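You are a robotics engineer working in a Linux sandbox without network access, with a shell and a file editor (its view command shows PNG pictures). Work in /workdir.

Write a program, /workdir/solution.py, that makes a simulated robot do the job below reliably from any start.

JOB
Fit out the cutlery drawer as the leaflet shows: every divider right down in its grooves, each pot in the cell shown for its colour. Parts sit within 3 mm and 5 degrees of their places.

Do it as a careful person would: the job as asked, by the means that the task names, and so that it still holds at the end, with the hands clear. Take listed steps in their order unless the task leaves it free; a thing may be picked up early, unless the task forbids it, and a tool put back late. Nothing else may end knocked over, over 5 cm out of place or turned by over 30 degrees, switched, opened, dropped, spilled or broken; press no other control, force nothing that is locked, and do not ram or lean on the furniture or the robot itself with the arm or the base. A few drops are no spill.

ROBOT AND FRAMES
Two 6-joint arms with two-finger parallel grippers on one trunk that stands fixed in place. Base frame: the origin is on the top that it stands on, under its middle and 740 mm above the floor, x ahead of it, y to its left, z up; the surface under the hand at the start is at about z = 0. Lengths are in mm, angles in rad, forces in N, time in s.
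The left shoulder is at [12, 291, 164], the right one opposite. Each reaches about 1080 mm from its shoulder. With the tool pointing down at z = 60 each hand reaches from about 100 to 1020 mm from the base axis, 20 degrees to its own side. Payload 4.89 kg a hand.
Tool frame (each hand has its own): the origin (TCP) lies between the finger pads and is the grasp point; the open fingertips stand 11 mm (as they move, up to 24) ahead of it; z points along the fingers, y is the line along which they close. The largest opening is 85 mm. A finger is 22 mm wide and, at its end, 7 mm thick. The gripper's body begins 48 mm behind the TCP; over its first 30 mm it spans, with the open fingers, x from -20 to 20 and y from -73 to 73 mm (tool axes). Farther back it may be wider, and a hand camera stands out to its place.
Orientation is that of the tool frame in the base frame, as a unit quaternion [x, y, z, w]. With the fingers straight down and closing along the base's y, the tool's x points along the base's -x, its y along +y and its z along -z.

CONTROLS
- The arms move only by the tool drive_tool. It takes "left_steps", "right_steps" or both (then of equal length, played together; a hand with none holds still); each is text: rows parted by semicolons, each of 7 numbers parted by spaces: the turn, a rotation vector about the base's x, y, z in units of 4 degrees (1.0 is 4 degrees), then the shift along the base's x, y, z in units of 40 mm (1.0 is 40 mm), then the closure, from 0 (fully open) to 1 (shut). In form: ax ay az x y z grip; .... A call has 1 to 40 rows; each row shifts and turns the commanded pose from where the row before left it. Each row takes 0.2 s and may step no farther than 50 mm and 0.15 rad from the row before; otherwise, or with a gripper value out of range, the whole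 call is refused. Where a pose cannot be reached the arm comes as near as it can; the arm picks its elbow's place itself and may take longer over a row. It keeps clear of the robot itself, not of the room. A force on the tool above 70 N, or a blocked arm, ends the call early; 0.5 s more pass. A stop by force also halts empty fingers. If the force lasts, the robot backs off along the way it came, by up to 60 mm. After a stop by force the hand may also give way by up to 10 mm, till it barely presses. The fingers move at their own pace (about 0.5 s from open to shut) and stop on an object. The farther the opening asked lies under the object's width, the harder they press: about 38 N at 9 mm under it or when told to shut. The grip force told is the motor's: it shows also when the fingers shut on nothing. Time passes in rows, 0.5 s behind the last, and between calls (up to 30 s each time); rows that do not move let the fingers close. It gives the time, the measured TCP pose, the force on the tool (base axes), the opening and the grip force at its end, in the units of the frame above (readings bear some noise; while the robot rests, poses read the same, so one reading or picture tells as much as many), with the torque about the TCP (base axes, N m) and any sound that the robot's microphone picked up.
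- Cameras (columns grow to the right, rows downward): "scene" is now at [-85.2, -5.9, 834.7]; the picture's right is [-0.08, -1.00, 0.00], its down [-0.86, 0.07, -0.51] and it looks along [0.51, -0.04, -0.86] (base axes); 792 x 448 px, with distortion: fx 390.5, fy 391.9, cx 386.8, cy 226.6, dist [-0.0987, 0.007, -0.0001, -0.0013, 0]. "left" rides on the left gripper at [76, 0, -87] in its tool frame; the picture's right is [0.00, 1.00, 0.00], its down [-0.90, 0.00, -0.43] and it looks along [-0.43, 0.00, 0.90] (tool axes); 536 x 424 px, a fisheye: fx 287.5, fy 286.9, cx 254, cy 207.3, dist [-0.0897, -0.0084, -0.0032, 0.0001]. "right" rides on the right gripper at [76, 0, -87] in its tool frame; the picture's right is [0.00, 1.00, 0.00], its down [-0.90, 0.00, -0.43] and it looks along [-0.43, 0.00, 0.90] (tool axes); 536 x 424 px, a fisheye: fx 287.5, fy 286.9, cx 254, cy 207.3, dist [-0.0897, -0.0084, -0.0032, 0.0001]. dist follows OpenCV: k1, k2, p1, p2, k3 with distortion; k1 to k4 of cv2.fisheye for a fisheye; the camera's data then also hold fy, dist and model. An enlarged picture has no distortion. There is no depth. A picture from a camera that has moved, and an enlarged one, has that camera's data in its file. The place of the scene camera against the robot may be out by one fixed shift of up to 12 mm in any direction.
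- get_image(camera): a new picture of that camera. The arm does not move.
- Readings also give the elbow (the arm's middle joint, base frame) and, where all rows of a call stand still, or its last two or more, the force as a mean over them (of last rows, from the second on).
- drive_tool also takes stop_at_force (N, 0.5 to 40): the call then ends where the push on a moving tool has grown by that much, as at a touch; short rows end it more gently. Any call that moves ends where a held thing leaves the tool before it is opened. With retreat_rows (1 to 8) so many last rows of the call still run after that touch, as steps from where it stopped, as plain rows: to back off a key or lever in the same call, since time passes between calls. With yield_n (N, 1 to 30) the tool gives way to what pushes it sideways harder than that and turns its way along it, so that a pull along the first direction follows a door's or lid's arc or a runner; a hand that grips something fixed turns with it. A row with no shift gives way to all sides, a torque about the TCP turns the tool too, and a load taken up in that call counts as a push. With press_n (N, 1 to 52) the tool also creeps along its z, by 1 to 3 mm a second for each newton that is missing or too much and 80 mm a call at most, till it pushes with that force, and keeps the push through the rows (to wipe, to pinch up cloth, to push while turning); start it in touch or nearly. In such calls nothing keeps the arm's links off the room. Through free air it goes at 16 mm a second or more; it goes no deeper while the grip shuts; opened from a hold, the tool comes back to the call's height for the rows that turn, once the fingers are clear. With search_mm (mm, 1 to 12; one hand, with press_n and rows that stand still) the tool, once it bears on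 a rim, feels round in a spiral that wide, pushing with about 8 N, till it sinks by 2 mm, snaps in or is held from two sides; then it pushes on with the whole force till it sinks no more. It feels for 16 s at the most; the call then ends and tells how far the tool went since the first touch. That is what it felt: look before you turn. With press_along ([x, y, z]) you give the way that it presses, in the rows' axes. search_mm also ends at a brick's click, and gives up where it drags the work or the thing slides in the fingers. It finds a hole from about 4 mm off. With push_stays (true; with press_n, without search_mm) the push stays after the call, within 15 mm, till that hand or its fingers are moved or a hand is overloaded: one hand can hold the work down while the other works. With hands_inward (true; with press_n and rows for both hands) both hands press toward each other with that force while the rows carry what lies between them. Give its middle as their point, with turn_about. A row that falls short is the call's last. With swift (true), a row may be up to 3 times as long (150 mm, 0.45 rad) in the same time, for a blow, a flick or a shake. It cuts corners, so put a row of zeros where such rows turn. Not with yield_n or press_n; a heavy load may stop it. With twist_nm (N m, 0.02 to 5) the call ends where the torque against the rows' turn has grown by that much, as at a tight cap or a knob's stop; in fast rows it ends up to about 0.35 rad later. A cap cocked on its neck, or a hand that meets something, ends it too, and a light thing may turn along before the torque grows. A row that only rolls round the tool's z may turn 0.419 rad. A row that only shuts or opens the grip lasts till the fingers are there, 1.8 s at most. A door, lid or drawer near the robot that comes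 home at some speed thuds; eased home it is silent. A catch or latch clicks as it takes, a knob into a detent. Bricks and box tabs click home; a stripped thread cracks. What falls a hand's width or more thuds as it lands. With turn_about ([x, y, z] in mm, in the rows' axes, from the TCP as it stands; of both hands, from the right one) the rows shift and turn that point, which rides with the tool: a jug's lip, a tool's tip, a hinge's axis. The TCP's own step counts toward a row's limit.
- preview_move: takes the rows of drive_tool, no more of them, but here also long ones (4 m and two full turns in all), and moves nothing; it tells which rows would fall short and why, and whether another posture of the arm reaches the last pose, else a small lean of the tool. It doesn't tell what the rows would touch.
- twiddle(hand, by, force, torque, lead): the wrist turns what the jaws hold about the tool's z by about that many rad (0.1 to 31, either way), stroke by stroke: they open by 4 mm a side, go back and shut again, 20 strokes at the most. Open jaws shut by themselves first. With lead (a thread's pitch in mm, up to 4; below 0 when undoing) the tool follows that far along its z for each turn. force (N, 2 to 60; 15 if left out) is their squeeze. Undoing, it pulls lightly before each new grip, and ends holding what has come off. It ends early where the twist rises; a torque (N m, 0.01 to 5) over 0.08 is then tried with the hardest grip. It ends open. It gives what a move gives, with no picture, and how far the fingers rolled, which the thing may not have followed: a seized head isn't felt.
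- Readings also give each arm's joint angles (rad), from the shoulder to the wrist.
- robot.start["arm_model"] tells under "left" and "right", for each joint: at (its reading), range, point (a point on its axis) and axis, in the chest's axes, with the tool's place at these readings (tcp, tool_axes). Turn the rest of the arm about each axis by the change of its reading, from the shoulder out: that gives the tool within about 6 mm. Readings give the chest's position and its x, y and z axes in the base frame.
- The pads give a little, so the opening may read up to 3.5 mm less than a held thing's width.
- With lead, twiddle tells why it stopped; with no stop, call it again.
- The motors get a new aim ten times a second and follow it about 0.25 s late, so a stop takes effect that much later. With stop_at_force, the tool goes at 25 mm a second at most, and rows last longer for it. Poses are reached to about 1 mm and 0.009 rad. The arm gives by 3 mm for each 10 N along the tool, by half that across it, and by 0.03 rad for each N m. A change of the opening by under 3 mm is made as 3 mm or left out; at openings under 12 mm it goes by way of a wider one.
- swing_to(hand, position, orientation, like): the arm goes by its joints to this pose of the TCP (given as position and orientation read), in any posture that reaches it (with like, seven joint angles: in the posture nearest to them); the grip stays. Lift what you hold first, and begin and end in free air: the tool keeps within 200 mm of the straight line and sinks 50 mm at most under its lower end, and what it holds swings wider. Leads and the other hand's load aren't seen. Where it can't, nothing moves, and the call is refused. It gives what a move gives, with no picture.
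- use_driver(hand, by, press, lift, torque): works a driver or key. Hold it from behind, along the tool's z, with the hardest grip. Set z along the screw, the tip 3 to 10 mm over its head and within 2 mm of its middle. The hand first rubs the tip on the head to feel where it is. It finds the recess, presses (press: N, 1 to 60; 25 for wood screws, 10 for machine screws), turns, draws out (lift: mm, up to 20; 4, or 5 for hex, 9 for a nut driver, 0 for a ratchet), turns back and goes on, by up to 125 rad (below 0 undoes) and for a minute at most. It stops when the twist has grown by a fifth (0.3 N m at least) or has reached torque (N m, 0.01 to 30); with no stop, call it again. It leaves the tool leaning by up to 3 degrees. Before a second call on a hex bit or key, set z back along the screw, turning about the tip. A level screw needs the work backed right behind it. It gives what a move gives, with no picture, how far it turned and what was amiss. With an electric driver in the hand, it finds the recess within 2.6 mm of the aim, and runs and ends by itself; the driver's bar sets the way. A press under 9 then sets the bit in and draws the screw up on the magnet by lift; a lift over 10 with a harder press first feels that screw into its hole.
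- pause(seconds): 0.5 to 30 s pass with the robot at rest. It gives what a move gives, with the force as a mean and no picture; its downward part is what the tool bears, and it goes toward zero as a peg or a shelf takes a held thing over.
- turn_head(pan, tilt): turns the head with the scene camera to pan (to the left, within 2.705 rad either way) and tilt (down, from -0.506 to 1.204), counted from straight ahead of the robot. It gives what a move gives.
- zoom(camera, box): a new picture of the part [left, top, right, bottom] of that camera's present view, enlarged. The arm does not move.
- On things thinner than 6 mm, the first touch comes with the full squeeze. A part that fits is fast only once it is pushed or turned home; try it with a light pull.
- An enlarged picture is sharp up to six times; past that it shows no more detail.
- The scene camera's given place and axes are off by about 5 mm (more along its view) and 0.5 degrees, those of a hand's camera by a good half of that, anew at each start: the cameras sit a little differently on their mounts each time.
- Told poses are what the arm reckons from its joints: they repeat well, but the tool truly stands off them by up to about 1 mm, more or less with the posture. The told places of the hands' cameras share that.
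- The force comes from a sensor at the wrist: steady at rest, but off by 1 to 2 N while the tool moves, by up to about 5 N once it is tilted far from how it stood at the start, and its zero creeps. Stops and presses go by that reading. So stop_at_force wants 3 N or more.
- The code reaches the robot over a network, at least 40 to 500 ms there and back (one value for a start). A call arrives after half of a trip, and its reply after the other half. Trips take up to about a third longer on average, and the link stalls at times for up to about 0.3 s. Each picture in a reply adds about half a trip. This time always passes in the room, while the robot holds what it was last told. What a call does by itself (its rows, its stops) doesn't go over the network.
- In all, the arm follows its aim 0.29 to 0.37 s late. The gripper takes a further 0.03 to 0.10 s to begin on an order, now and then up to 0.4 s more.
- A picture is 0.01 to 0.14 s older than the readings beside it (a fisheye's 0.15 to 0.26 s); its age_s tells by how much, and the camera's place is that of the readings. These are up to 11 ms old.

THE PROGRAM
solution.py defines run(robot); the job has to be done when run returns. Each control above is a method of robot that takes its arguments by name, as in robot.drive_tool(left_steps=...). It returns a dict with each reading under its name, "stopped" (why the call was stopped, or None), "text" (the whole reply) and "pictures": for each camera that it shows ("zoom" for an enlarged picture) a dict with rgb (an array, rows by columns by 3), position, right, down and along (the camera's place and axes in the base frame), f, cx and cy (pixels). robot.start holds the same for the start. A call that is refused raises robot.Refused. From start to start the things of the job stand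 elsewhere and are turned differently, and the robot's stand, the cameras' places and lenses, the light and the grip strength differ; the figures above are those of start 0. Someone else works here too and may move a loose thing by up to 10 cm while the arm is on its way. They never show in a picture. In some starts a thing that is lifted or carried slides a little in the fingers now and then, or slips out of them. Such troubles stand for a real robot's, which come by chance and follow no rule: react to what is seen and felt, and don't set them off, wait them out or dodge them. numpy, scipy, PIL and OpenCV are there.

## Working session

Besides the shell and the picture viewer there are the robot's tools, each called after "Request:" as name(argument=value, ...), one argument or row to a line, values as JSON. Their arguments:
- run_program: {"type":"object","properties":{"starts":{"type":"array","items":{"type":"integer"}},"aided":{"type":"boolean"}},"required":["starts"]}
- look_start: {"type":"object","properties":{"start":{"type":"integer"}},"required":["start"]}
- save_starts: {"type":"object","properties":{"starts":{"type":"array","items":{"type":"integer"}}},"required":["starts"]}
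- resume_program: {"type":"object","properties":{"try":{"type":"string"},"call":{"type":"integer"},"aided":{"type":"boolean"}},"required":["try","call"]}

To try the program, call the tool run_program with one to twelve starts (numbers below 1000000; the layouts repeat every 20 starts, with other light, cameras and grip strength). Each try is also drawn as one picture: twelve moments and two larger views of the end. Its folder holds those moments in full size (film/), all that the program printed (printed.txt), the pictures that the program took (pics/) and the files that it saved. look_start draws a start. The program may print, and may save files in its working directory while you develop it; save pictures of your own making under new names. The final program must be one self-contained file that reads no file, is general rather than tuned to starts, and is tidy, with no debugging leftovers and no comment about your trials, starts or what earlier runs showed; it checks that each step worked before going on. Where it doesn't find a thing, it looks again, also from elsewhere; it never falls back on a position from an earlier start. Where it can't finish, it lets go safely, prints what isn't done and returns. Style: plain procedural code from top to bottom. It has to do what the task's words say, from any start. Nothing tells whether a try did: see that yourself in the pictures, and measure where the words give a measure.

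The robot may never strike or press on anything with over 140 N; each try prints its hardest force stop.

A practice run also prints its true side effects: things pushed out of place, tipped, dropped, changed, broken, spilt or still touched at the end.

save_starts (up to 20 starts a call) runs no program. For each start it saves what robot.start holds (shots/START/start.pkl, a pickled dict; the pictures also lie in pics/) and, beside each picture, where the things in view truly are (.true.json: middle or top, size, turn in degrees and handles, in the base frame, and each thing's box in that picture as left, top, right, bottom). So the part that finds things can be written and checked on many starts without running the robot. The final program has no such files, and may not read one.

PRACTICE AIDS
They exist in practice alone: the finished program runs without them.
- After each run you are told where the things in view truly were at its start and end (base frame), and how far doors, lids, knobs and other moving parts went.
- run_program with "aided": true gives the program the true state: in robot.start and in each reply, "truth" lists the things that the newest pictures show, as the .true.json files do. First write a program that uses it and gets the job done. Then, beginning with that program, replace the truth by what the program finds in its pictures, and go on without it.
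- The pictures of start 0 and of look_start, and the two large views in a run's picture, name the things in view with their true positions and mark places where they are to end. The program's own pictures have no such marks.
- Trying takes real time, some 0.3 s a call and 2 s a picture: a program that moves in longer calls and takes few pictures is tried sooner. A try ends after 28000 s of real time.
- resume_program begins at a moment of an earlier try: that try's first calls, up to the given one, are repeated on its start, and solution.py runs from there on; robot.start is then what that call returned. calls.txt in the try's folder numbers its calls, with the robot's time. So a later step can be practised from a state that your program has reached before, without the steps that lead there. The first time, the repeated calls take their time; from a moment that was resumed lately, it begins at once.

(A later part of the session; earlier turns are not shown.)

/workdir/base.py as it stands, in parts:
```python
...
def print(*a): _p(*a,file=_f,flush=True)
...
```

View /workdir/v/a.png

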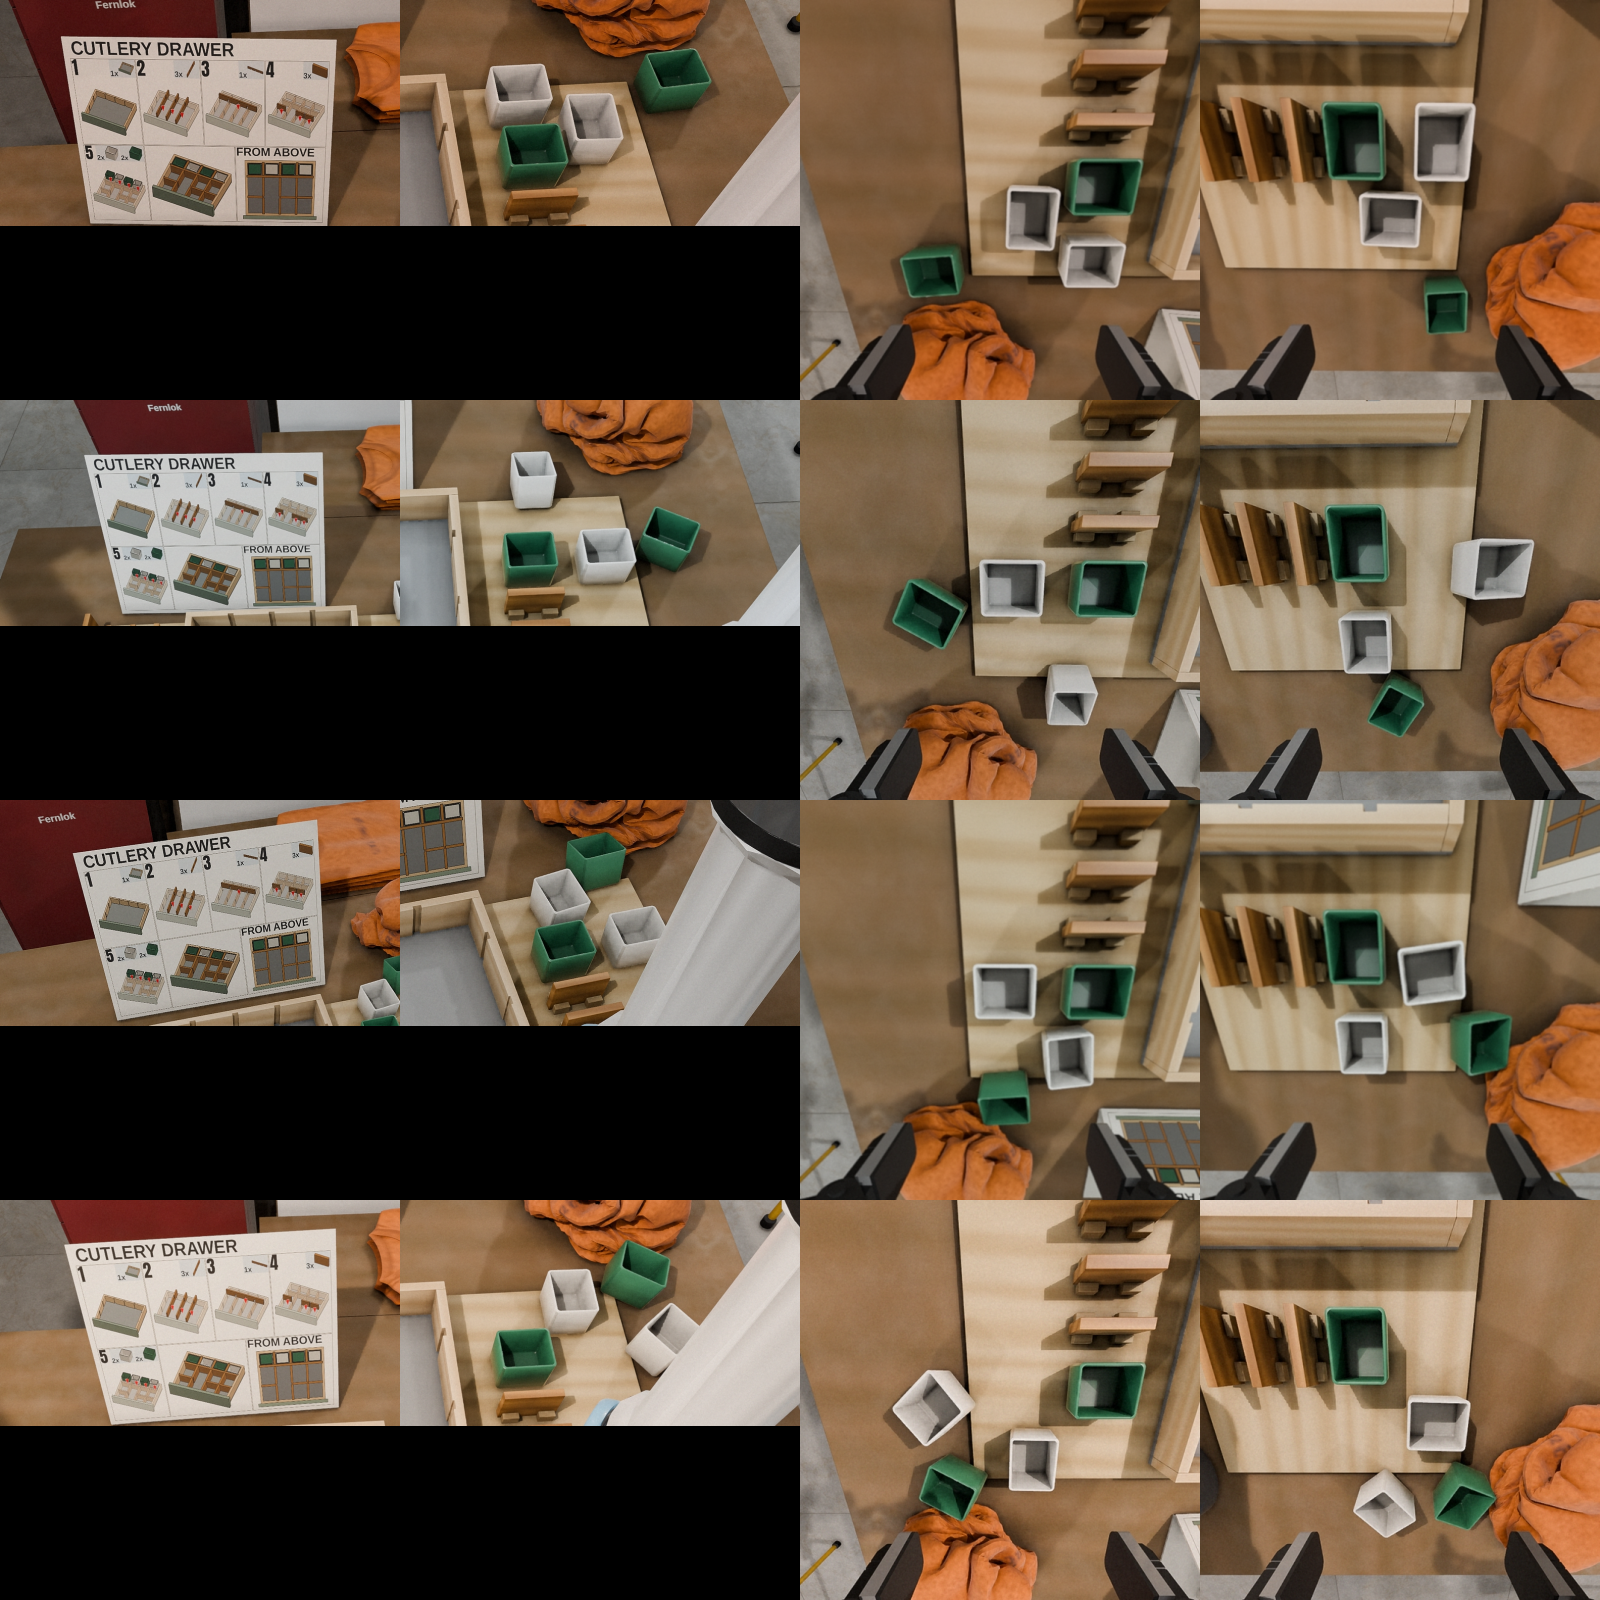

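```bash
cd /workdir && ls && cat base.py && cat fit0.py
```

```text
base.py
fit0.py
lib0.py
pics
runs
sheet.py
shots
solution.py
start0
t1.py
t2.py
v
import numpy as np, pickle, cv2
from scipy.spatial.transform import Rotation as Rot
DOWN=Rot.from_quat([0,1,0,0])
CAMR=np.array([[0,1,0],[-0.9026,0,-0.4305],[-0.4305,0,0.9026]]); CAMP=np.array([76,0,-86.5])
_f=open('out.txt','w')
_p=print
def print(*a): _p(*a,file=_f,flush=True)
class S: grip={'left':0,'right':0}; truth=None
LOG=[]
def tool(yaw=0,pitch=0):
    return Rot.from_euler('z',yaw,degrees=True)*Rot.from_euler('y',pitch,degrees=True)*DOWN
def pose(h): return np.array(S.r[h+'_position'],float),Rot.from_quat(S.r[h+'_orientation'])
def drive(robot,h,steps,tag='',**kw):
    txt=";".join(" ".join(f"{x:.5f}" for x in list(np.array(s[3:6])/np.radians(4))+list(np.array(s[:3])/40)+[S.grip[h]]) for s in steps)
    S.r=r=robot.drive_tool(**{h+'_steps':txt},**kw)
    extra=[l for l in r["text"].split("\n") if not l.startswith(("stopped",'left','right','time','chest','head'))]
    print(f"{tag:10s}",h[0],r['time'],r[h+'_position'],np.round((pose(h)[1]*DOWN.inv()).as_rotvec(degrees=True),2),'F',r[h+'_contact_force'],r[h+'_wrist_torque'],'w',r[h+'_width'],r[h+'_gripper_force'],(r["stopped"] or "")[:110],extra or '')
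    return r
def move(robot,h,pos,rot=None,step=30,tag='move',**kw):
    p,R=pose(h); d=np.array(pos,float)-p; w=(rot*R.inv()).as_rotvec() if rot is not None else np.zeros(3)
    n=int(max(1,np.ceil(np.linalg.norm(d)/step),np.ceil(np.linalg.norm(w)/0.13)))
    return drive(robot,h,[np.r_[d,w]/n]*n+[np.zeros(6)]*(n<40),tag,**kw)
def fine(robot,h,pos,rot,half=120):
    for k in range(10):
        p,R=pose(h); e=R.inv().apply(np.array(pos)-p); w=(R.inv()*rot).as_rotvec()
        if abs(e[1])+abs(w[2])*half<0.35 and abs(e[0])<0.5: break
        d=np.array(pos)-p; w=(rot*R.inv()).as_rotvec()
        b=np.r_[0,0,12,0,0,0.06 if abs(w[2])*half>0.15 else 0]
        drive(robot,h,[b+np.r_[d,w],-b,np.zeros(6)],'fine')
def grip(robot,h,mm):
    S.grip[h]=float(np.clip(1-mm/85,0,1)); return drive(robot,h,[np.zeros(6)]*2,'grip')
def snap(robot,hand,box=None,tag=''):
    r=robot.zoom(camera=hand,box=box) if box else robot.get_image(camera=hand)
    p=r['pictures']['zoom' if box else hand]; S.truth=r.get('truth')
    LOG.append(dict(pic=p,hand=hand,r={k:v for k,v in S.r.items() if k!='pictures'},box=box,truth=r.get('truth'),tag=tag))
    print('snap',len(LOG)-1,hand,tag)
    return p
def things(t): return t['things'] if isinstance(t,dict) else t
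import numpy as np, cv2, pickle
from scipy.spatial.transform import Rotation as Rot
from scipy.optimize import least_squares
def carve(solids,cuts=()):
    every=np.array(list(solids)+list(cuts),float).reshape(-1,3,2)
    ticks=[np.unique(every[:,a]) for a in range(3)]
    mid=np.stack(np.meshgrid(*[(t[1:]+t[:-1])/2 for t in ticks],indexing='ij'),-1)
    full=np.zeros(mid.shape[:3],bool)
    for k,b in enumerate(every):
        full[((mid>b[:,0])&(mid<b[:,1])).all(-1)]=k<len(solids)
    pad=np.pad(full,1).astype(int); edges=[]
    for a in range(3):
        b,c=(a+1)%3,(a+2)%3
        g=pad.transpose(a,b,c); n=(g[:,1:,1:]+g[:,:-1,1:]+g[:,1:,:-1]+g[:,:-1,:-1])%2
        for j,k in zip(*np.nonzero(n.any(0))):
            d=np.diff(n[:,j,k])
            for s,e in zip(np.flatnonzero(d>0),np.flatnonzero(d<0)):
                seg=np.zeros((2,3)); seg[:,a]=ticks[a][[s,e]]; seg[:,b]=ticks[b][j]; seg[:,c]=ticks[c][k]; edges.append(seg)
    boxes=[]
    for i,j in zip(*np.nonzero(full.any(2))):
        d=np.diff(np.r_[0,full[i,j].astype(int),0])
        for s,e in zip(np.flatnonzero(d>0),np.flatnonzero(d<0)):
            boxes.append([[ticks[0][i],ticks[1][j],ticks[2][s]],[ticks[0][i+1],ticks[1][j+1],ticks[2][e]]])
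    return np.array(edges),np.array(boxes)
def project(p,P,R=None,pos=None):
    R=np.array([p['right'],p['down'],p['along']]) if R is None else R
    c=(P-(p['position'] if pos is None else pos))@R.T
    z=np.maximum(c[...,2],1e-3); x,y=c[...,0]/z,c[...,1]/z
    if p.get('model')=='fisheye':
        r=np.hypot(x,y)+1e-12; t=np.arctan(r); k=p['dist']; s=t*(1+k[0]*t**2+k[1]*t**4+k[2]*t**6+k[3]*t**8)/r; x,y=x*s,y*s
    elif 'dist' in p:
        k=p['dist']; r2=x*x+y*y; s=1+k[0]*r2+k[1]*r2**2+k[4]*r2**3
        x,y=x*s+2*k[2]*x*y+k[3]*(r2+2*x*x),y*s+k[2]*(r2+2*y*y)+2*k[3]*x*y
    return np.stack([p['cx']+p['f']*x,p['cy']+p.get('fy',p['f'])*y],-1)
def hidden(P,eye,boxes):
    d=eye-P; d/=np.linalg.norm(d,axis=1,keepdims=True); inv=1/np.where(abs(d)<1e-9,1e-9,d)
    a=(boxes[None,:,0]-P[:,None])*inv[:,None]; b=(boxes[None,:,1]-P[:,None])*inv[:,None]
    t0=np.maximum(np.minimum(a,b).max(2),0); t1=np.maximum(a,b).min(2)
    return (t1-t0>0.3).any(1)
def drawer_model(q):
    hx,hy,wall,top,fl,gw,gd,sd,cw,pitch,xs,xc,pt,pw,ptop=[q[k] for k in 'hx hy wall top fl gw gd sd cw pitch xs xc pt pw ptop'.split()]
    cuts=[(-hx,hx,-hy,hy,fl,top+1)]
    cuts+=[(-hx-gd,hx+gd,y-gw/2,y+gw/2,fl,top+1) for y in (-pitch,0,pitch)]
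    cuts+=[(xs-cw/2,xs+cw/2,-hy-sd,hy+sd,fl,top+1),(xc-gw/2,xc+gw/2,-hy-gd,hy+gd,fl,top+1)]
    return carve([(-hx-wall,hx+wall,-hy-wall,hy+wall,0,top),(-hx-wall-pt,-hx-wall,-pw,pw,0,ptop)],cuts)
def long_model(q):
    L,t,H,xs,xc,fw,fd,nw,nz=[q[k] for k in 'L t H lxs lxc fw fd nw nz'.split()]
    return carve([(-L,L,-t,t,0,H)],[(xs-fw/2,xs+fw/2,t-fd,t+1,-1,H+1),(xs-fw/2,xs+fw/2,-t-1,-t+fd,-1,H+1),(xc-nw/2,xc+nw/2,-t-1,t+1,nz,H+1)])
Q0=dict(hx=120,hy=150,wall=12,top=62,fl=8,gw=11,gd=4,sd=2.5,cw=11,pitch=77.5,xs=-40,xc=57.5,pt=18,pw=175,ptop=80,
  L=123.5,t=5,H=50,lxs=-40,lxc=57.5,fw=11,fd=2.3,nw=12,nz=25)
def measure(p,A,B,reach,img):
    "A,B px ends of pieces -> point, normal, strength"
    T=B-A; ln=np.linalg.norm(T,axis=1,keepdims=True); N=np.stack([-T[:,1],T[:,0]],1)/np.maximum(ln,1e-6)
    s=np.linspace(0,1,7); o=np.arange(-reach-2,reach+2.01,0.5)
    G=(A[:,None,None]+s[None,:,None,None]*T[:,None,None]+o[None,None,:,None]*N[:,None,None]).astype(np.float32)
    n=len(A)
    prof=cv2.remap(img,G[...,0].reshape(n,-1),G[...,1].reshape(n,-1),cv2.INTER_LINEAR,borderMode=cv2.BORDER_REPLICATE).reshape(n,7,len(o),3).mean(1)
    g=np.linalg.norm(prof[:,4:]-prof[:,:-4],axis=2); oo=o[2:-2]
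    peak=(g[:,1:-1]>=g[:,2:])&(g[:,1:-1]>g[:,:-2])
    sc=np.sqrt(g[:,1:-1])*peak*np.exp(-0.5*(oo[1:-1]/(0.7*reach))**2)
    k=sc.argmax(1)+1; i=np.arange(n)
    d=0.5*(g[i,k-1]-g[i,k+1])/np.minimum(g[i,k-1]-2*g[i,k]+g[i,k+1],-1e-6)
    off=oo[k]+0.5*np.clip(d,-1,1)
    dark=prof.max(2).min(1)
    return (A+B)/2+off[:,None]*N,N,g[i,k]*(sc.max(1)>0),prof[i,k+2],prof
```

```bash
cd /workdir && cat solution.py | sed -n '/^def run/,$p' && cat t2.py && cat lib0.py && cat sheet.py
```

```text
def run(robot):
    S.r=robot.start; S.truth=robot.start['truth']; changes('start')
    T=things(robot.start['truth'])
    bx,by=[t for t in T if t['name']=='drawer parts board'][0]['centre'][:2]
    cx=bx+5
    try:
        for h,s in (('left',1),('right',-1)):
            move(robot,h,[*pose(h)[0][:2],370]); move(robot,h,[560,650*s,370],tool(0))
        snap(robot,'scene',tag='scene'); changes('parked')
        import itertools; c=[t for t in T if 'leaflet' in t['name']][0]['centre']; P=np.array([[c[0]+a*96,c[1]+b*210,133+a*133] for a in (1,-1) for b in (1,-1)]); p=LOG[-1]['pic']; q=(P-p['position'])@np.array([p['right'],p['down'],p['along']]).T; u=q[:,:2]/q[:,2:]*p['f']+[p['cx'],p['cy']]; b=[int(x) for x in np.r_[u.min(0),u.max(0)]]
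        snap(robot,'scene',[b[0]-30,b[1]-10,b[2]+30,b[3]+10] if b[1]>10 else b,tag='leaflet')
        P=np.array([t['centre'] for t in T if 'pot' in t['name']]); q=(P-p['position'])@np.array([p['right'],p['down'],p['along']]).T; u=q[:,:2]/q[:,2:]*p['f']*0.98+[p['cx'],p['cy']]; b=np.c_[u-18,u+18]
        snap(robot,'scene',[int(x) for x in np.r_[b[:,:2].min(0)-20,b[:,2:].max(0)+20]],tag='pots')
        h='right'
        move(robot,h,[bx+90,by-350,260],tool(0)); snap(robot,h,tag='potsA'); snap(robot,h,[100,30,400,270],tag='potsAz'); changes('potlook')
        move(robot,h,[bx+90,by-340,260],tool(-90)); snap(robot,h,[100,30,400,270],tag='potsBz')
        move(robot,h,[560,-650,370],tool(0))
        h='left'
        move(robot,h,[bx,by+220,300],tool(0))
        for k in range(3):
            carry(robot,h,[bx,by+220+45*k],tool(0),30,0,66,[cx,by+77.5*(k-1)],tool(0),130,74,120,'long')
        carry(robot,h,[bx+25,by+355],tool(0),30,0,66,[cx+58,by-25],tool(-90),130,74,150,'cross')
        move(robot,h,[560,650,370],tool(0))
        h='right'
        move(robot,h,[bx,by-250,300],tool(-90))
        for k,lane in enumerate([1.5,-0.5,-1.5]):
            carry(robot,h,[bx-20-45*k,by-250],tool(-90),30,0,66,[cx-40,by+77.5*lane],tool(-90),130,74,35,'short')
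        for lane in (1.5,0.5,-0.5,-1.5):
            move(robot,h,[bx+90,by-350,260],tool(0)); peek(robot,'pots',h)
            P=[t for t in things(S.truth) if 'pot' in t['name'] and t['centre'][1]<by-190]
            if not P: break
            def room(t):
                a=np.radians(t['yaw']+90); n=np.array([np.cos(a),np.sin(a)])*38; c=np.array(t['centre'][:2])
                return min([np.linalg.norm(c+s*n-u['centre'][:2]) for u in P if u is not t for s in (1,-1)]+[70])-t['tilt']
            t=max(P,key=room); yaw=(t['yaw']+180)%180-180
            if yaw<-150: yaw+=180
            zg=t['centre'][2]+27+6
            carry(robot,h,t['centre'][:2],tool(yaw),72,50,zg,[cx+91.5,by+77.5*lane],tool(-90),136,96.5,35,'pot')
        peek(robot,'end',h)
    finally:
        pickle.dump(LOG,open('log.pkl','wb'))
from fit0 import *
from sheet import sheet
import sys
L=pickle.load(open('runs/004_start0/log.pkl','rb'))[:10]+[l for i,l in enumerate(pickle.load(open('runs/003_start0/log.pkl','rb'))) if i in (2,4,6,7,9,11)]
def world(q):
    e,b=drawer_model(q); E=[e+[375,-15,12]]; Bx=[b+[375,-15,12]]
    e,b=long_model(q)
    for y in (205,250,295): E.append(e+[370,y,12]); Bx.append(b+[370,y,12])
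    return np.concatenate(E),np.concatenate(Bx)
keys=[k for k in Q0 if k not in('pw','ptop','L','H','t')]
stations=[]
for l in L:
    k=tuple(np.round(l['r']['left_position'],0))
    if k not in stations: stations.append(k)
    l['st']=stations.index(k)
ns=len(stations)
def cam(l,x):
    p=l['pic']; R=np.array([p['right'],p['down'],p['along']]); c=x[:6]+x[6+6*l['st']:12+6*l['st']]
    return Rot.from_rotvec(c[:3]/200).as_matrix()@R, p['position']+R.T@c[3:]
def qq(x): 
    q=dict(Q0); q.update({k:Q0[k]+v for k,v in zip(keys,x[6+6*ns:])}); return q
x=np.zeros(6+6*ns+len(keys))
Q0['cw']+=0.01
for it,reach in enumerate([22,16,10,6,4,3,3]):
    E,Bx=world(qq(x)); obs=[]
    for l in L:
        p=l['pic']; R,pos=cam(l,x); img=cv2.GaussianBlur(p['rgb'].astype(np.float32),(0,0),0.7)
        ei=[];ss=[];hs=[]
        for j,e in enumerate(E):
            ln=np.linalg.norm(e[1]-e[0]); n=max(1,int(ln/5))
            for s in (np.arange(n)+.5)/n: ei.append(j); ss.append(s); hs.append(min(2.0,ln*0.3)/ln)
        ei=np.array(ei);ss=np.array(ss)[:,None];hs=np.array(hs)[:,None]; D=E[ei,1]-E[ei,0]; P=E[ei,0]+ss*D
        A=project(p,P-hs*D,R,pos);B=project(p,P+hs*D,R,pos)
        ok=(np.minimum(A,B)>8).all(1)&(np.maximum(A,B)<528).all(1)&(np.linalg.norm(A-B,axis=1)>2)
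        ok[ok]=~hidden(P[ok],pos,Bx)
        M,N,g,col,prof=measure(p,A[ok],B[ok],max(2,int(reach*p['f']/1200)),img)
        mx=prof.max(2); grey=((mx-prof.min(2)<14)&(mx<70)).any(1)
        good=(g>4)&~grey
        obs.append((ei[ok][good],ss[ok][good],M[good],N[good],g[good]))
    def res(x):
        E,_=world(qq(x)) if not np.array_equal(x[6+6*ns:],res.k) else res.v
        res.k=x[6+6*ns:].copy(); res.v=(E,None); out=[]
        for l,(ei,ss,M,N,g) in zip(L,obs):
            R,pos=cam(l,x); P=E[ei,0]+ss*(E[ei,1]-E[ei,0])
            out.append(((project(l['pic'],P,R,pos)-M)*N).sum(1)*np.minimum(1,g/15))
        return np.concatenate(out)
    res.k=None
    for _ in range(3):
        r=res(x); J=np.stack([(res(x+1e-3*np.eye(len(x))[k])-r)/1e-3 for k in range(len(x))],1)
        w=1/(1+(r/(reach/5))**2)
        sig=np.r_[[3]*6,[0.3]*(6*ns),[0.01 if it<2 else 1.0]*len(keys)]/3
        x=x-np.linalg.solve(J.T@(w[:,None]*J)+np.diag(1/sig**2),J.T@(w*r)+x/sig**2)
    print(it,len(r),np.median(abs(r)).round(2),x[:6].round(2))
print(x[6:6+6*ns].reshape(-1,6).round(2)); print({k:round(float(v),2) for k,v in qq(x).items()})
ims=[]
E,Bx=world(qq(x))
for l,(ei,ss,M,N,g) in zip(L,obs):
    im=np.ascontiguousarray(l['pic']['rgb'][:,:,::-1]); R,pos=cam(l,x); P=E[ei,0]+ss*(E[ei,1]-E[ei,0])
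    for u in project(l['pic'],P,R,pos): cv2.circle(im,tuple(np.round(u*16).astype(int)),20,(0,0,255),-1,cv2.LINE_AA,4)
    ims.append(im)
sheet([ims[i] for i in (0,2,6,7,8,11)],'v/a.png')
import numpy as np, pickle, cv2
from scipy.spatial.transform import Rotation as Rot
DOWN=Rot.from_quat([0,1,0,0])
class S: pass
def tool(yaw=0,pitch=0):
    return Rot.from_euler('z',yaw,degrees=True)*Rot.from_euler('y',pitch,degrees=True)*DOWN
def rows(r,hand,pos,rot,grip,n=None,step=30):
    p=np.array(r[hand+'_position']); R=Rot.from_quat(r[hand+'_orientation'])
    d=np.array(pos,float)-p; w=(rot*R.inv()).as_rotvec()
    n=n or int(max(1,np.ceil(np.linalg.norm(d)/step),np.ceil(np.linalg.norm(w)/0.12)))
    v=list(w/n/np.radians(4))+list(d/n/40)+[grip]
    return [" ".join(f"{x:.5f}" for x in v)]*n
def move(robot,hand,pos,rot,grip=0,step=30,hold=1,**kw):
    rr=rows(S.r,hand,pos,rot,grip,step=step)+[f"0 0 0 0 0 0 {grip}"]*hold
    S.r=robot.drive_tool(**{hand+'_steps':";".join(rr)},**kw)
    r=S.r
    e=(Rot.from_quat(r[hand+'_orientation'])*rot.inv()).as_rotvec()
    print(hand,'t',r['time'],'to',np.round(pos,1),'err',np.round(np.array(r[hand+'_position'])-pos,2),np.round(e,4),'F',r[hand+'_contact_force'],r[hand+'_wrist_torque'],'w',r[hand+'_width'],r[hand+'_gripper_force'],r['stopped'])
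    return r
LOG=[]
def snap(robot,hand,box=None):
    r=robot.zoom(camera=hand,box=box) if box else robot.get_image(camera=hand)
    p=r['pictures']['zoom' if box else hand]
    LOG.append(dict(pic=p,hand=hand,r={k:v for k,v in S.r.items() if k!='pictures'},box=box,truth=r.get('truth')))
    print('snap',len(LOG)-1,box and np.round(box),p['f'],p['cx'],p['cy'])
    return p
CAMR=np.array([[0,1,0],[-0.9026,0,-0.4305],[-0.4305,0,0.9026]]); CAMP=np.array([76,0,-87.])
def look(robot,hand,pt,half):
    "zoom about a world point; half = half size in mm at that point"
    p=np.array(S.r[hand+'_position']); R=Rot.from_quat(S.r[hand+'_orientation']).as_matrix()
    c=CAMR@(R.T@(np.array(pt,float)-p)-CAMP)
    rr=np.hypot(c[0],c[1]); th=np.arctan2(rr,c[2]); k=[-0.0897,-0.0084,-0.0032,0.0001]
    td=th*(1+k[0]*th**2+k[1]*th**4+k[2]*th**6+k[3]*th**8)
    u=254+287.5*td*c[0]/rr; v=207.3+286.9*td*c[1]/rr
    h=287*half/np.linalg.norm(c)
    box=[float(max(0,u-h)),float(max(0,v-h)),float(min(536,u+h)),float(min(424,v+h))]
    try: return snap(robot,hand,box)
    except robot.Refused as e: print('refused',box,e)
import cv2, numpy as np, pickle, sys
def sheet(ims,name,cols=3,size=536):
    out=[]
    for a in ims:
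        s=size/max(a.shape[:2]); a=cv2.resize(a,None,fx=s,fy=s,interpolation=cv2.INTER_AREA if s<1 else cv2.INTER_CUBIC)
        im=np.zeros((size,size,3),np.uint8); im[:a.shape[0],:a.shape[1]]=a[:size,:size]; out.append(im)
    while len(out)%cols: out.append(out[0]*0)
    cv2.imwrite(name,np.vstack([np.hstack(out[i:i+cols]) for i in range(0,len(out),cols)]))
if __name__=='__main__':
    L=pickle.load(open(sys.argv[1]+'/log.pkl','rb'))
    idx=eval(sys.argv[3])
    ims=[]
    for i in idx:
        a=np.ascontiguousarray(L[i]['pic']['rgb'][:,:,::-1]); cv2.putText(a,str(i),(5,22),0,0.8,(0,0,255),2); ims.append(a)
    sheet(ims,sys.argv[2],int(sys.argv[4]) if len(sys.argv)>4 else 3,int(sys.argv[5]) if len(sys.argv)>5 else 536)
```

View /workdir/start0/pics/000_scene.png

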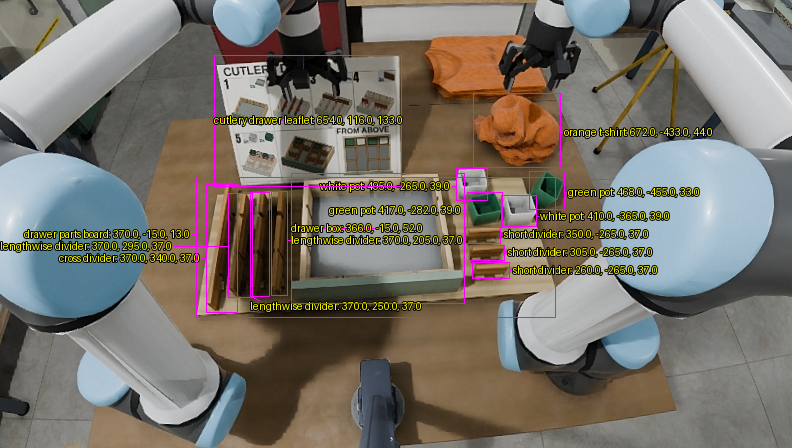

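```bash
cd /workdir && python3 -c "
import pickle,cv2,numpy as np
ims=[]
for d in ['009_start1','010_start3']:
    L=pickle.load(open('runs/'+d+'/log.pkl','rb'))
    for i in (0,1): ims.append(L[i]['pic']['rgb'][:447,:792,::-1])
cv2.imwrite('v/a.png',np.vstack([np.hstack(ims[:2]),np.hstack(ims[2:])]))
print({k:v for k,v in L[1]['pic'].items() if k!='rgb'})
print({k:v for k,v in L[0]['pic'].items() if k!='rgb'})
print({k:v for k,v in L[3]['pic'].items() if k!='rgb'})
print(L[0]['truth'])
"
```

```text
{'position': array([-88.2,  -4.3, 831.8]), 'right': array([-0.0601, -0.9982,  0.    ]), 'down': array([-0.8795,  0.0529, -0.4729]), 'along': array([ 0.4721, -0.0284, -0.8811]), 'f': 979.9, 'cx': 536.7, 'cy': 566.3, 'age_s': 0.104}
{'position': array([-88.2,  -4.3, 831.8]), 'right': array([-0.0601, -0.9982,  0.    ]), 'down': array([-0.8795,  0.053 , -0.4729]), 'along': array([ 0.4721, -0.0284, -0.8811]), 'f': 383.0, 'cx': 386.8, 'cy': 226.6, 'fy': 384.3, 'dist': array([-0.0987,  0.007 , -0.0001, -0.0013,  0.    ]), 'model': 'radial', 'age_s': 0.107}
{'position': array([ 334.2, -364.6,  346. ]), 'right': array([-2.e-04,  1.e+00, -5.e-04]), 'down': array([9.035e-01, 4.000e-04, 4.286e-01]), 'along': array([ 4.286e-01, -4.000e-04, -9.035e-01]), 'f': 287.5, 'cx': 254.0, 'cy': 207.3, 'fy': 286.9, 'dist': array([-0.0897, -0.0084, -0.0032,  0.0001]), 'model': 'fisheye', 'age_s': 0.23}
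[{'name': 'lengthwise divider', 'centre': [320.0, 205.0, 37.0], 'size': [10.0, 247.0, 50.0], 'yaw': -90.0, 'tilt': 0, 'foot_top_z': [12.0, 62.0]}, {'name': 'lengthwise divider', 'centre': [320.0, 250.0, 37.0], 'size': [10.0, 247.0, 50.0], 'yaw': -90.0, 'tilt': 0, 'foot_top_z': [12.0, 62.0]}, {'name': 'lengthwise divider', 'centre': [320.0, 295.0, 37.0], 'size': [10.0, 247.0, 50.0], 'yaw': -90.0, 'tilt': 0, 'foot_top_z': [12.0, 62.0]}, {'name': 'cross divider', 'centre': [320.0, 340.0, 37.0], 'size': [307.0, 10.0, 50.0], 'yaw': 0.0, 'tilt': 0, 'foot_top_z': [12.0, 62.0]}, {'name': 'short divider', 'centre': [210.0, -265.0, 37.0], 'size': [71.0, 10.0, 50.0], 'yaw': -90.0, 'tilt': 0, 'foot_top_z': [12.0, 62.0]}, {'name': 'short divider', 'centre': [255.0, -265.0, 37.0], 'size': [71.0, 10.0, 50.0], 'yaw': -90.0, 'tilt': 0, 'foot_top_z': [12.0, 62.0]}, {'name': 'short divider', 'centre': [300.0, -265.0, 37.0], 'size': [71.0, 10.0, 50.0], 'yaw': -90.0, 'tilt': 0, 'foot_top_z': [12.0, 62.0]}, {'name': 'green pot', 'centre': [360.0, -265.0, 39.0], 'size': [65.0, 54.0, 54.0], 'yaw': -90.0, 'tilt': 0, 'foot_top_z': [12.0, 66.0]}, {'name': 'white pot', 'centre': [445.0, -265.0, 39.0], 'size': [65.0, 54.0, 54.0], 'yaw': -90.0, 'tilt': 0, 'foot_top_z': [12.0, 66.0]}, {'name': 'green pot', 'centre': [478.0, -361.0, 39.0], 'size': [65.0, 54.0, 54.0], 'yaw': 177.0, 'tilt': 0, 'foot_top_z': [12.0, 66.0]}, {'name': 'white pot', 'centre': [389.0, -455.0, 27.0], 'size': [65.0, 54.0, 54.0], 'yaw': -73.0, 'tilt': 0, 'foot_top_z': [0.0, 54.0]}, {'name': 'orange t-shirt', 'centre': [622.0, -433.0, 44.0], 'corners': [[551.0, -523.0, 3.0], [770.0, -498.0, 7.0], [723.0, -349.0, 2.0], [547.0, -370.0, 61.0]], 'top_z': 144.0, 'own_corners': [[630.0, -527.0, 3.0], [604.0, -423.0, 2.0], [751.0, -514.0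, 12.0], [563.0, -502.0, 1.0]], 'lies_open': 0.12, 'neck': [654.0, -323.0, 5.0]}]
```

View /workdir/v/a.png

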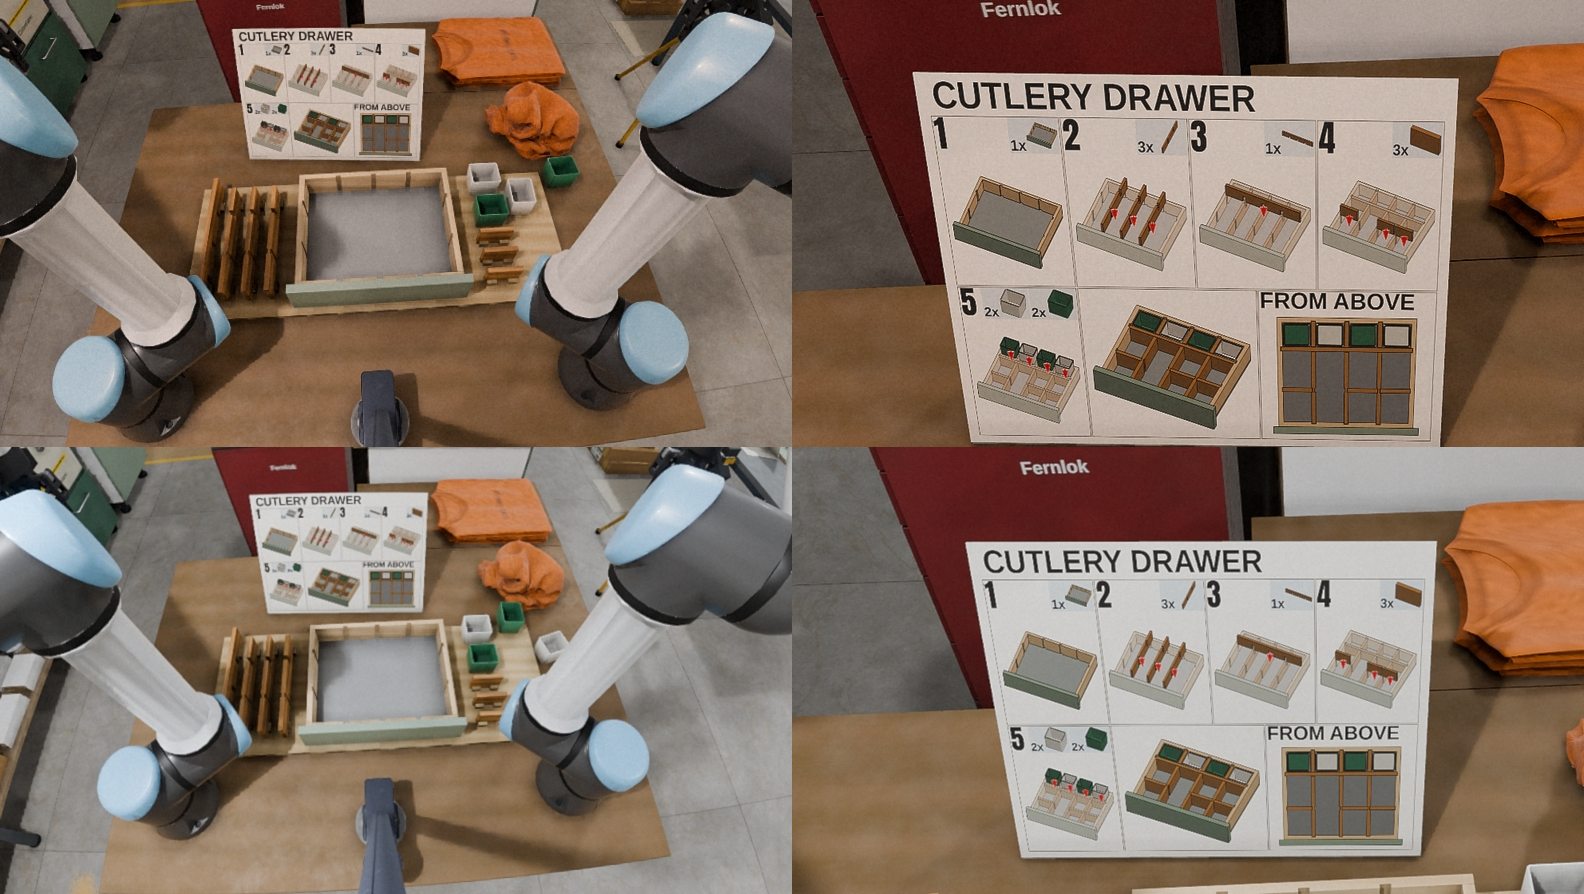

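```bash
cd /workdir && python3 -c "
import pickle,numpy as np
s=pickle.load(open('shots/0/start.pkl','rb'))
for h in ('left','right'):
    m=s['arm_model'][h]
    print(h, m)
print([k for k in s])
print(s['text'])
"; sed -n '/^def changes/,/^def run/p' solution.py; grep -n "turn about" runs/010_start2/*.txt | head -3
```

```text
left {'at': [0.35622, 0.20368, 0.0, 1.47061, 1.67429, 1.57045, 0.3564], 'range': [[-2.96706, 2.96706], [-1.65806, 1.95477], [0.0, 0.0], [0.03491, 2.86234], [-1.15192, 4.76475], [-2.96706, 2.96706], [-3.05433, 3.05433]], 'point': [[60.0, 420.0, 0.0], [11.9, 290.7, 0.0], [11.9, 290.7, 0.0], [138.1, 383.5, 416.3], [503.5, 247.5, 375.8], [459.2, 128.4, 375.8], [552.9, 93.5, 275.8]], 'axis': [[0.0, 0.0, -1.0], [0.3488, 0.9372, 0.0], [0.0, 0.0, 0.0], [0.3488, 0.9372, 0.0], [-0.3488, -0.9372, 0.0], [0.9372, -0.3488, 0.0001], [0.0001, 0.0004, 1.0]], 'slides': [False, False, False, False, False, False, False], 'tcp': [552.9, 93.5, 133.7], 'tool_axes': [[-1.0, -0.0001, 0.0001], [-0.0001, 1.0, -0.0004], [-0.0001, -0.0004, -1.0]]}
right {'at': [-0.12881, -0.05812, 0.0, 1.72229, 1.66452, 1.57167, -0.1295], 'range': [[-2.96706, 2.96706], [-1.65806, 1.95477], [0.0, 0.0], [0.03491, 2.86234], [-1.15192, 4.76475], [-2.96706, 2.96706], [-3.05433, 3.05433]], 'point': [[60.0, -420.0, 0.0], [77.7, -283.1, 0.0], [77.7, -283.1, 0.0], [36.4, -409.9, 424.3], [423.5, -460.0, 387.8], [439.8, -334.1, 387.8], [539.0, -347.0, 287.8]], 'axis': [[0.0, 0.0, 1.0], [0.1285, 0.9917, 0.0], [0.0, 0.0, 0.0], [0.1285, 0.9917, 0.0], [-0.1285, -0.9917, 0.0], [-0.9917, 0.1285, -0.0003], [0.0002, -0.0009, -1.0]], 'slides': [False, False, False, False, False, False, False], 'tcp': [539.0, -347.1, 145.7], 'tool_axes': [[-1.0, -0.0006, -0.0002], [-0.0006, 1.0, -0.0009], [0.0002, -0.0009, -1.0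]]}
['stopped', 'text', 'time', 'left_position', 'left_orientation', 'left_contact_force', 'left_wrist_torque', 'left_width', 'left_gripper_force', 'left_joint angles', 'left_elbow', 'right_position', 'right_orientation', 'right_contact_force', 'right_wrist_torque', 'right_width', 'right_gripper_force', 'right_joint angles', 'right_elbow', 'chest position', 'chest axes', 'head pan, tilt', 'pictures', 'arm_model']
time: 0.0
left_position: [552.9, 93.6, 297.8]
left_orientation: [0.0, 1.0, 0.0, 0.0]
left_contact_force: [0.0, 0.0, 0.0]
left_wrist_torque: [0.0, 0.0, 0.0]
left_width: 85.2
left_gripper_force: 0.1
left_joint angles: [0.356, 0.204, 0.0, 1.471, 1.674, 1.571, 0.356]
left_elbow: [138.1, 383.1, 580.0]
right_position: [538.8, -347.1, 309.7]
right_orientation: [0.0, 1.0, 0.0, 0.0]
right_contact_force: [0.0, 0.0, 0.0]
right_wrist_torque: [0.0, 0.0, 0.0]
right_width: 85.2
right_gripper_force: 0.1
right_joint angles: [-0.129, -0.058, 0.0, 1.723, 1.665, 1.571, -0.129]
right_elbow: [35.9, -410.0, 588.0]
chest position: [0.1, 0.3, 164.0]
chest axes: [[1.0, 0.0, 0.0], [0.0, 1.0, 0.0], [0.0, 0.0, 1.0]]
head pan, tilt: [-0.079, 1.04]
def changes(tag,h=None):
    T=[t for t in things(S.truth) if 'size' in t or 'shirt' in t['name']]
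    for t in T:
        key=(t['name'],tuple(t['centre']),t.get('yaw'),t.get('tilt'))
        if key not in KNOWN:
            KNOWN.append(key)
            if tag!='start':
                rel=''
                if h:
                    p,R=pose(h); rel=np.round(R.inv().apply(np.array(t['centre'])-p),1)
                print('TRUTH',tag,S.r['time'],key,rel)
def peek(robot,tag,h):
    snap(robot,h,tag=tag); changes(tag,h)
def nearest(name,p):
    T=[t for t in things(S.truth) if name in t['name']]
    return min(T,key=lambda t:np.linalg.norm(np.array(t['centre'][:2])-p[:2]))
def carry(robot,h,p,rot,op,cl,zg,q,rot2,ztop,zend,half,name):
    move(robot,h,[*p,170],rot); grip(robot,h,op)
    peek(robot,'above '+name,h)
    move(robot,h,[*p,zg],rot,stop_at_force=8); grip(robot,h,cl)
    r=move(robot,h,[*p,160],rot)
    if r['stopped'] or r[h+'_width']<5: peek(robot,'LOSTlift',h); snap(robot,'scene'); changes('lost'); return
    r=move(robot,h,[*q,160],rot2)
    if r['stopped'] or r[h+'_width']<5: peek(robot,'LOSTcarry',h); snap(robot,'scene'); changes('lost'); return
    move(robot,h,[*q,ztop+4],rot2); fine(robot,h,[*q,ztop+3],rot2,half)
    peek(robot,'hover '+name,h)
    r=move(robot,h,[*pose(h)[0][:2],zend-3],tag='down',step=5,stop_at_force=6)
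    for k in range(2):
        if pose(h)[0][2]<zend+1.5: break
        y=rot2.apply([0,1,0])
        drive(robot,h,[np.r_[0,0,-2,0,0,0]]+[np.r_[y*a,0,0,0] for a in (1.5,0,-3,0,1.5,0,0)],'wiggle')
        r=move(robot,h,[*pose(h)[0][:2],zend-3],tag='down',step=5,stop_at_force=8)
    grip(robot,h,op); move(robot,h,pose(h)[0]+[0,0,90])
def run(robot):
```

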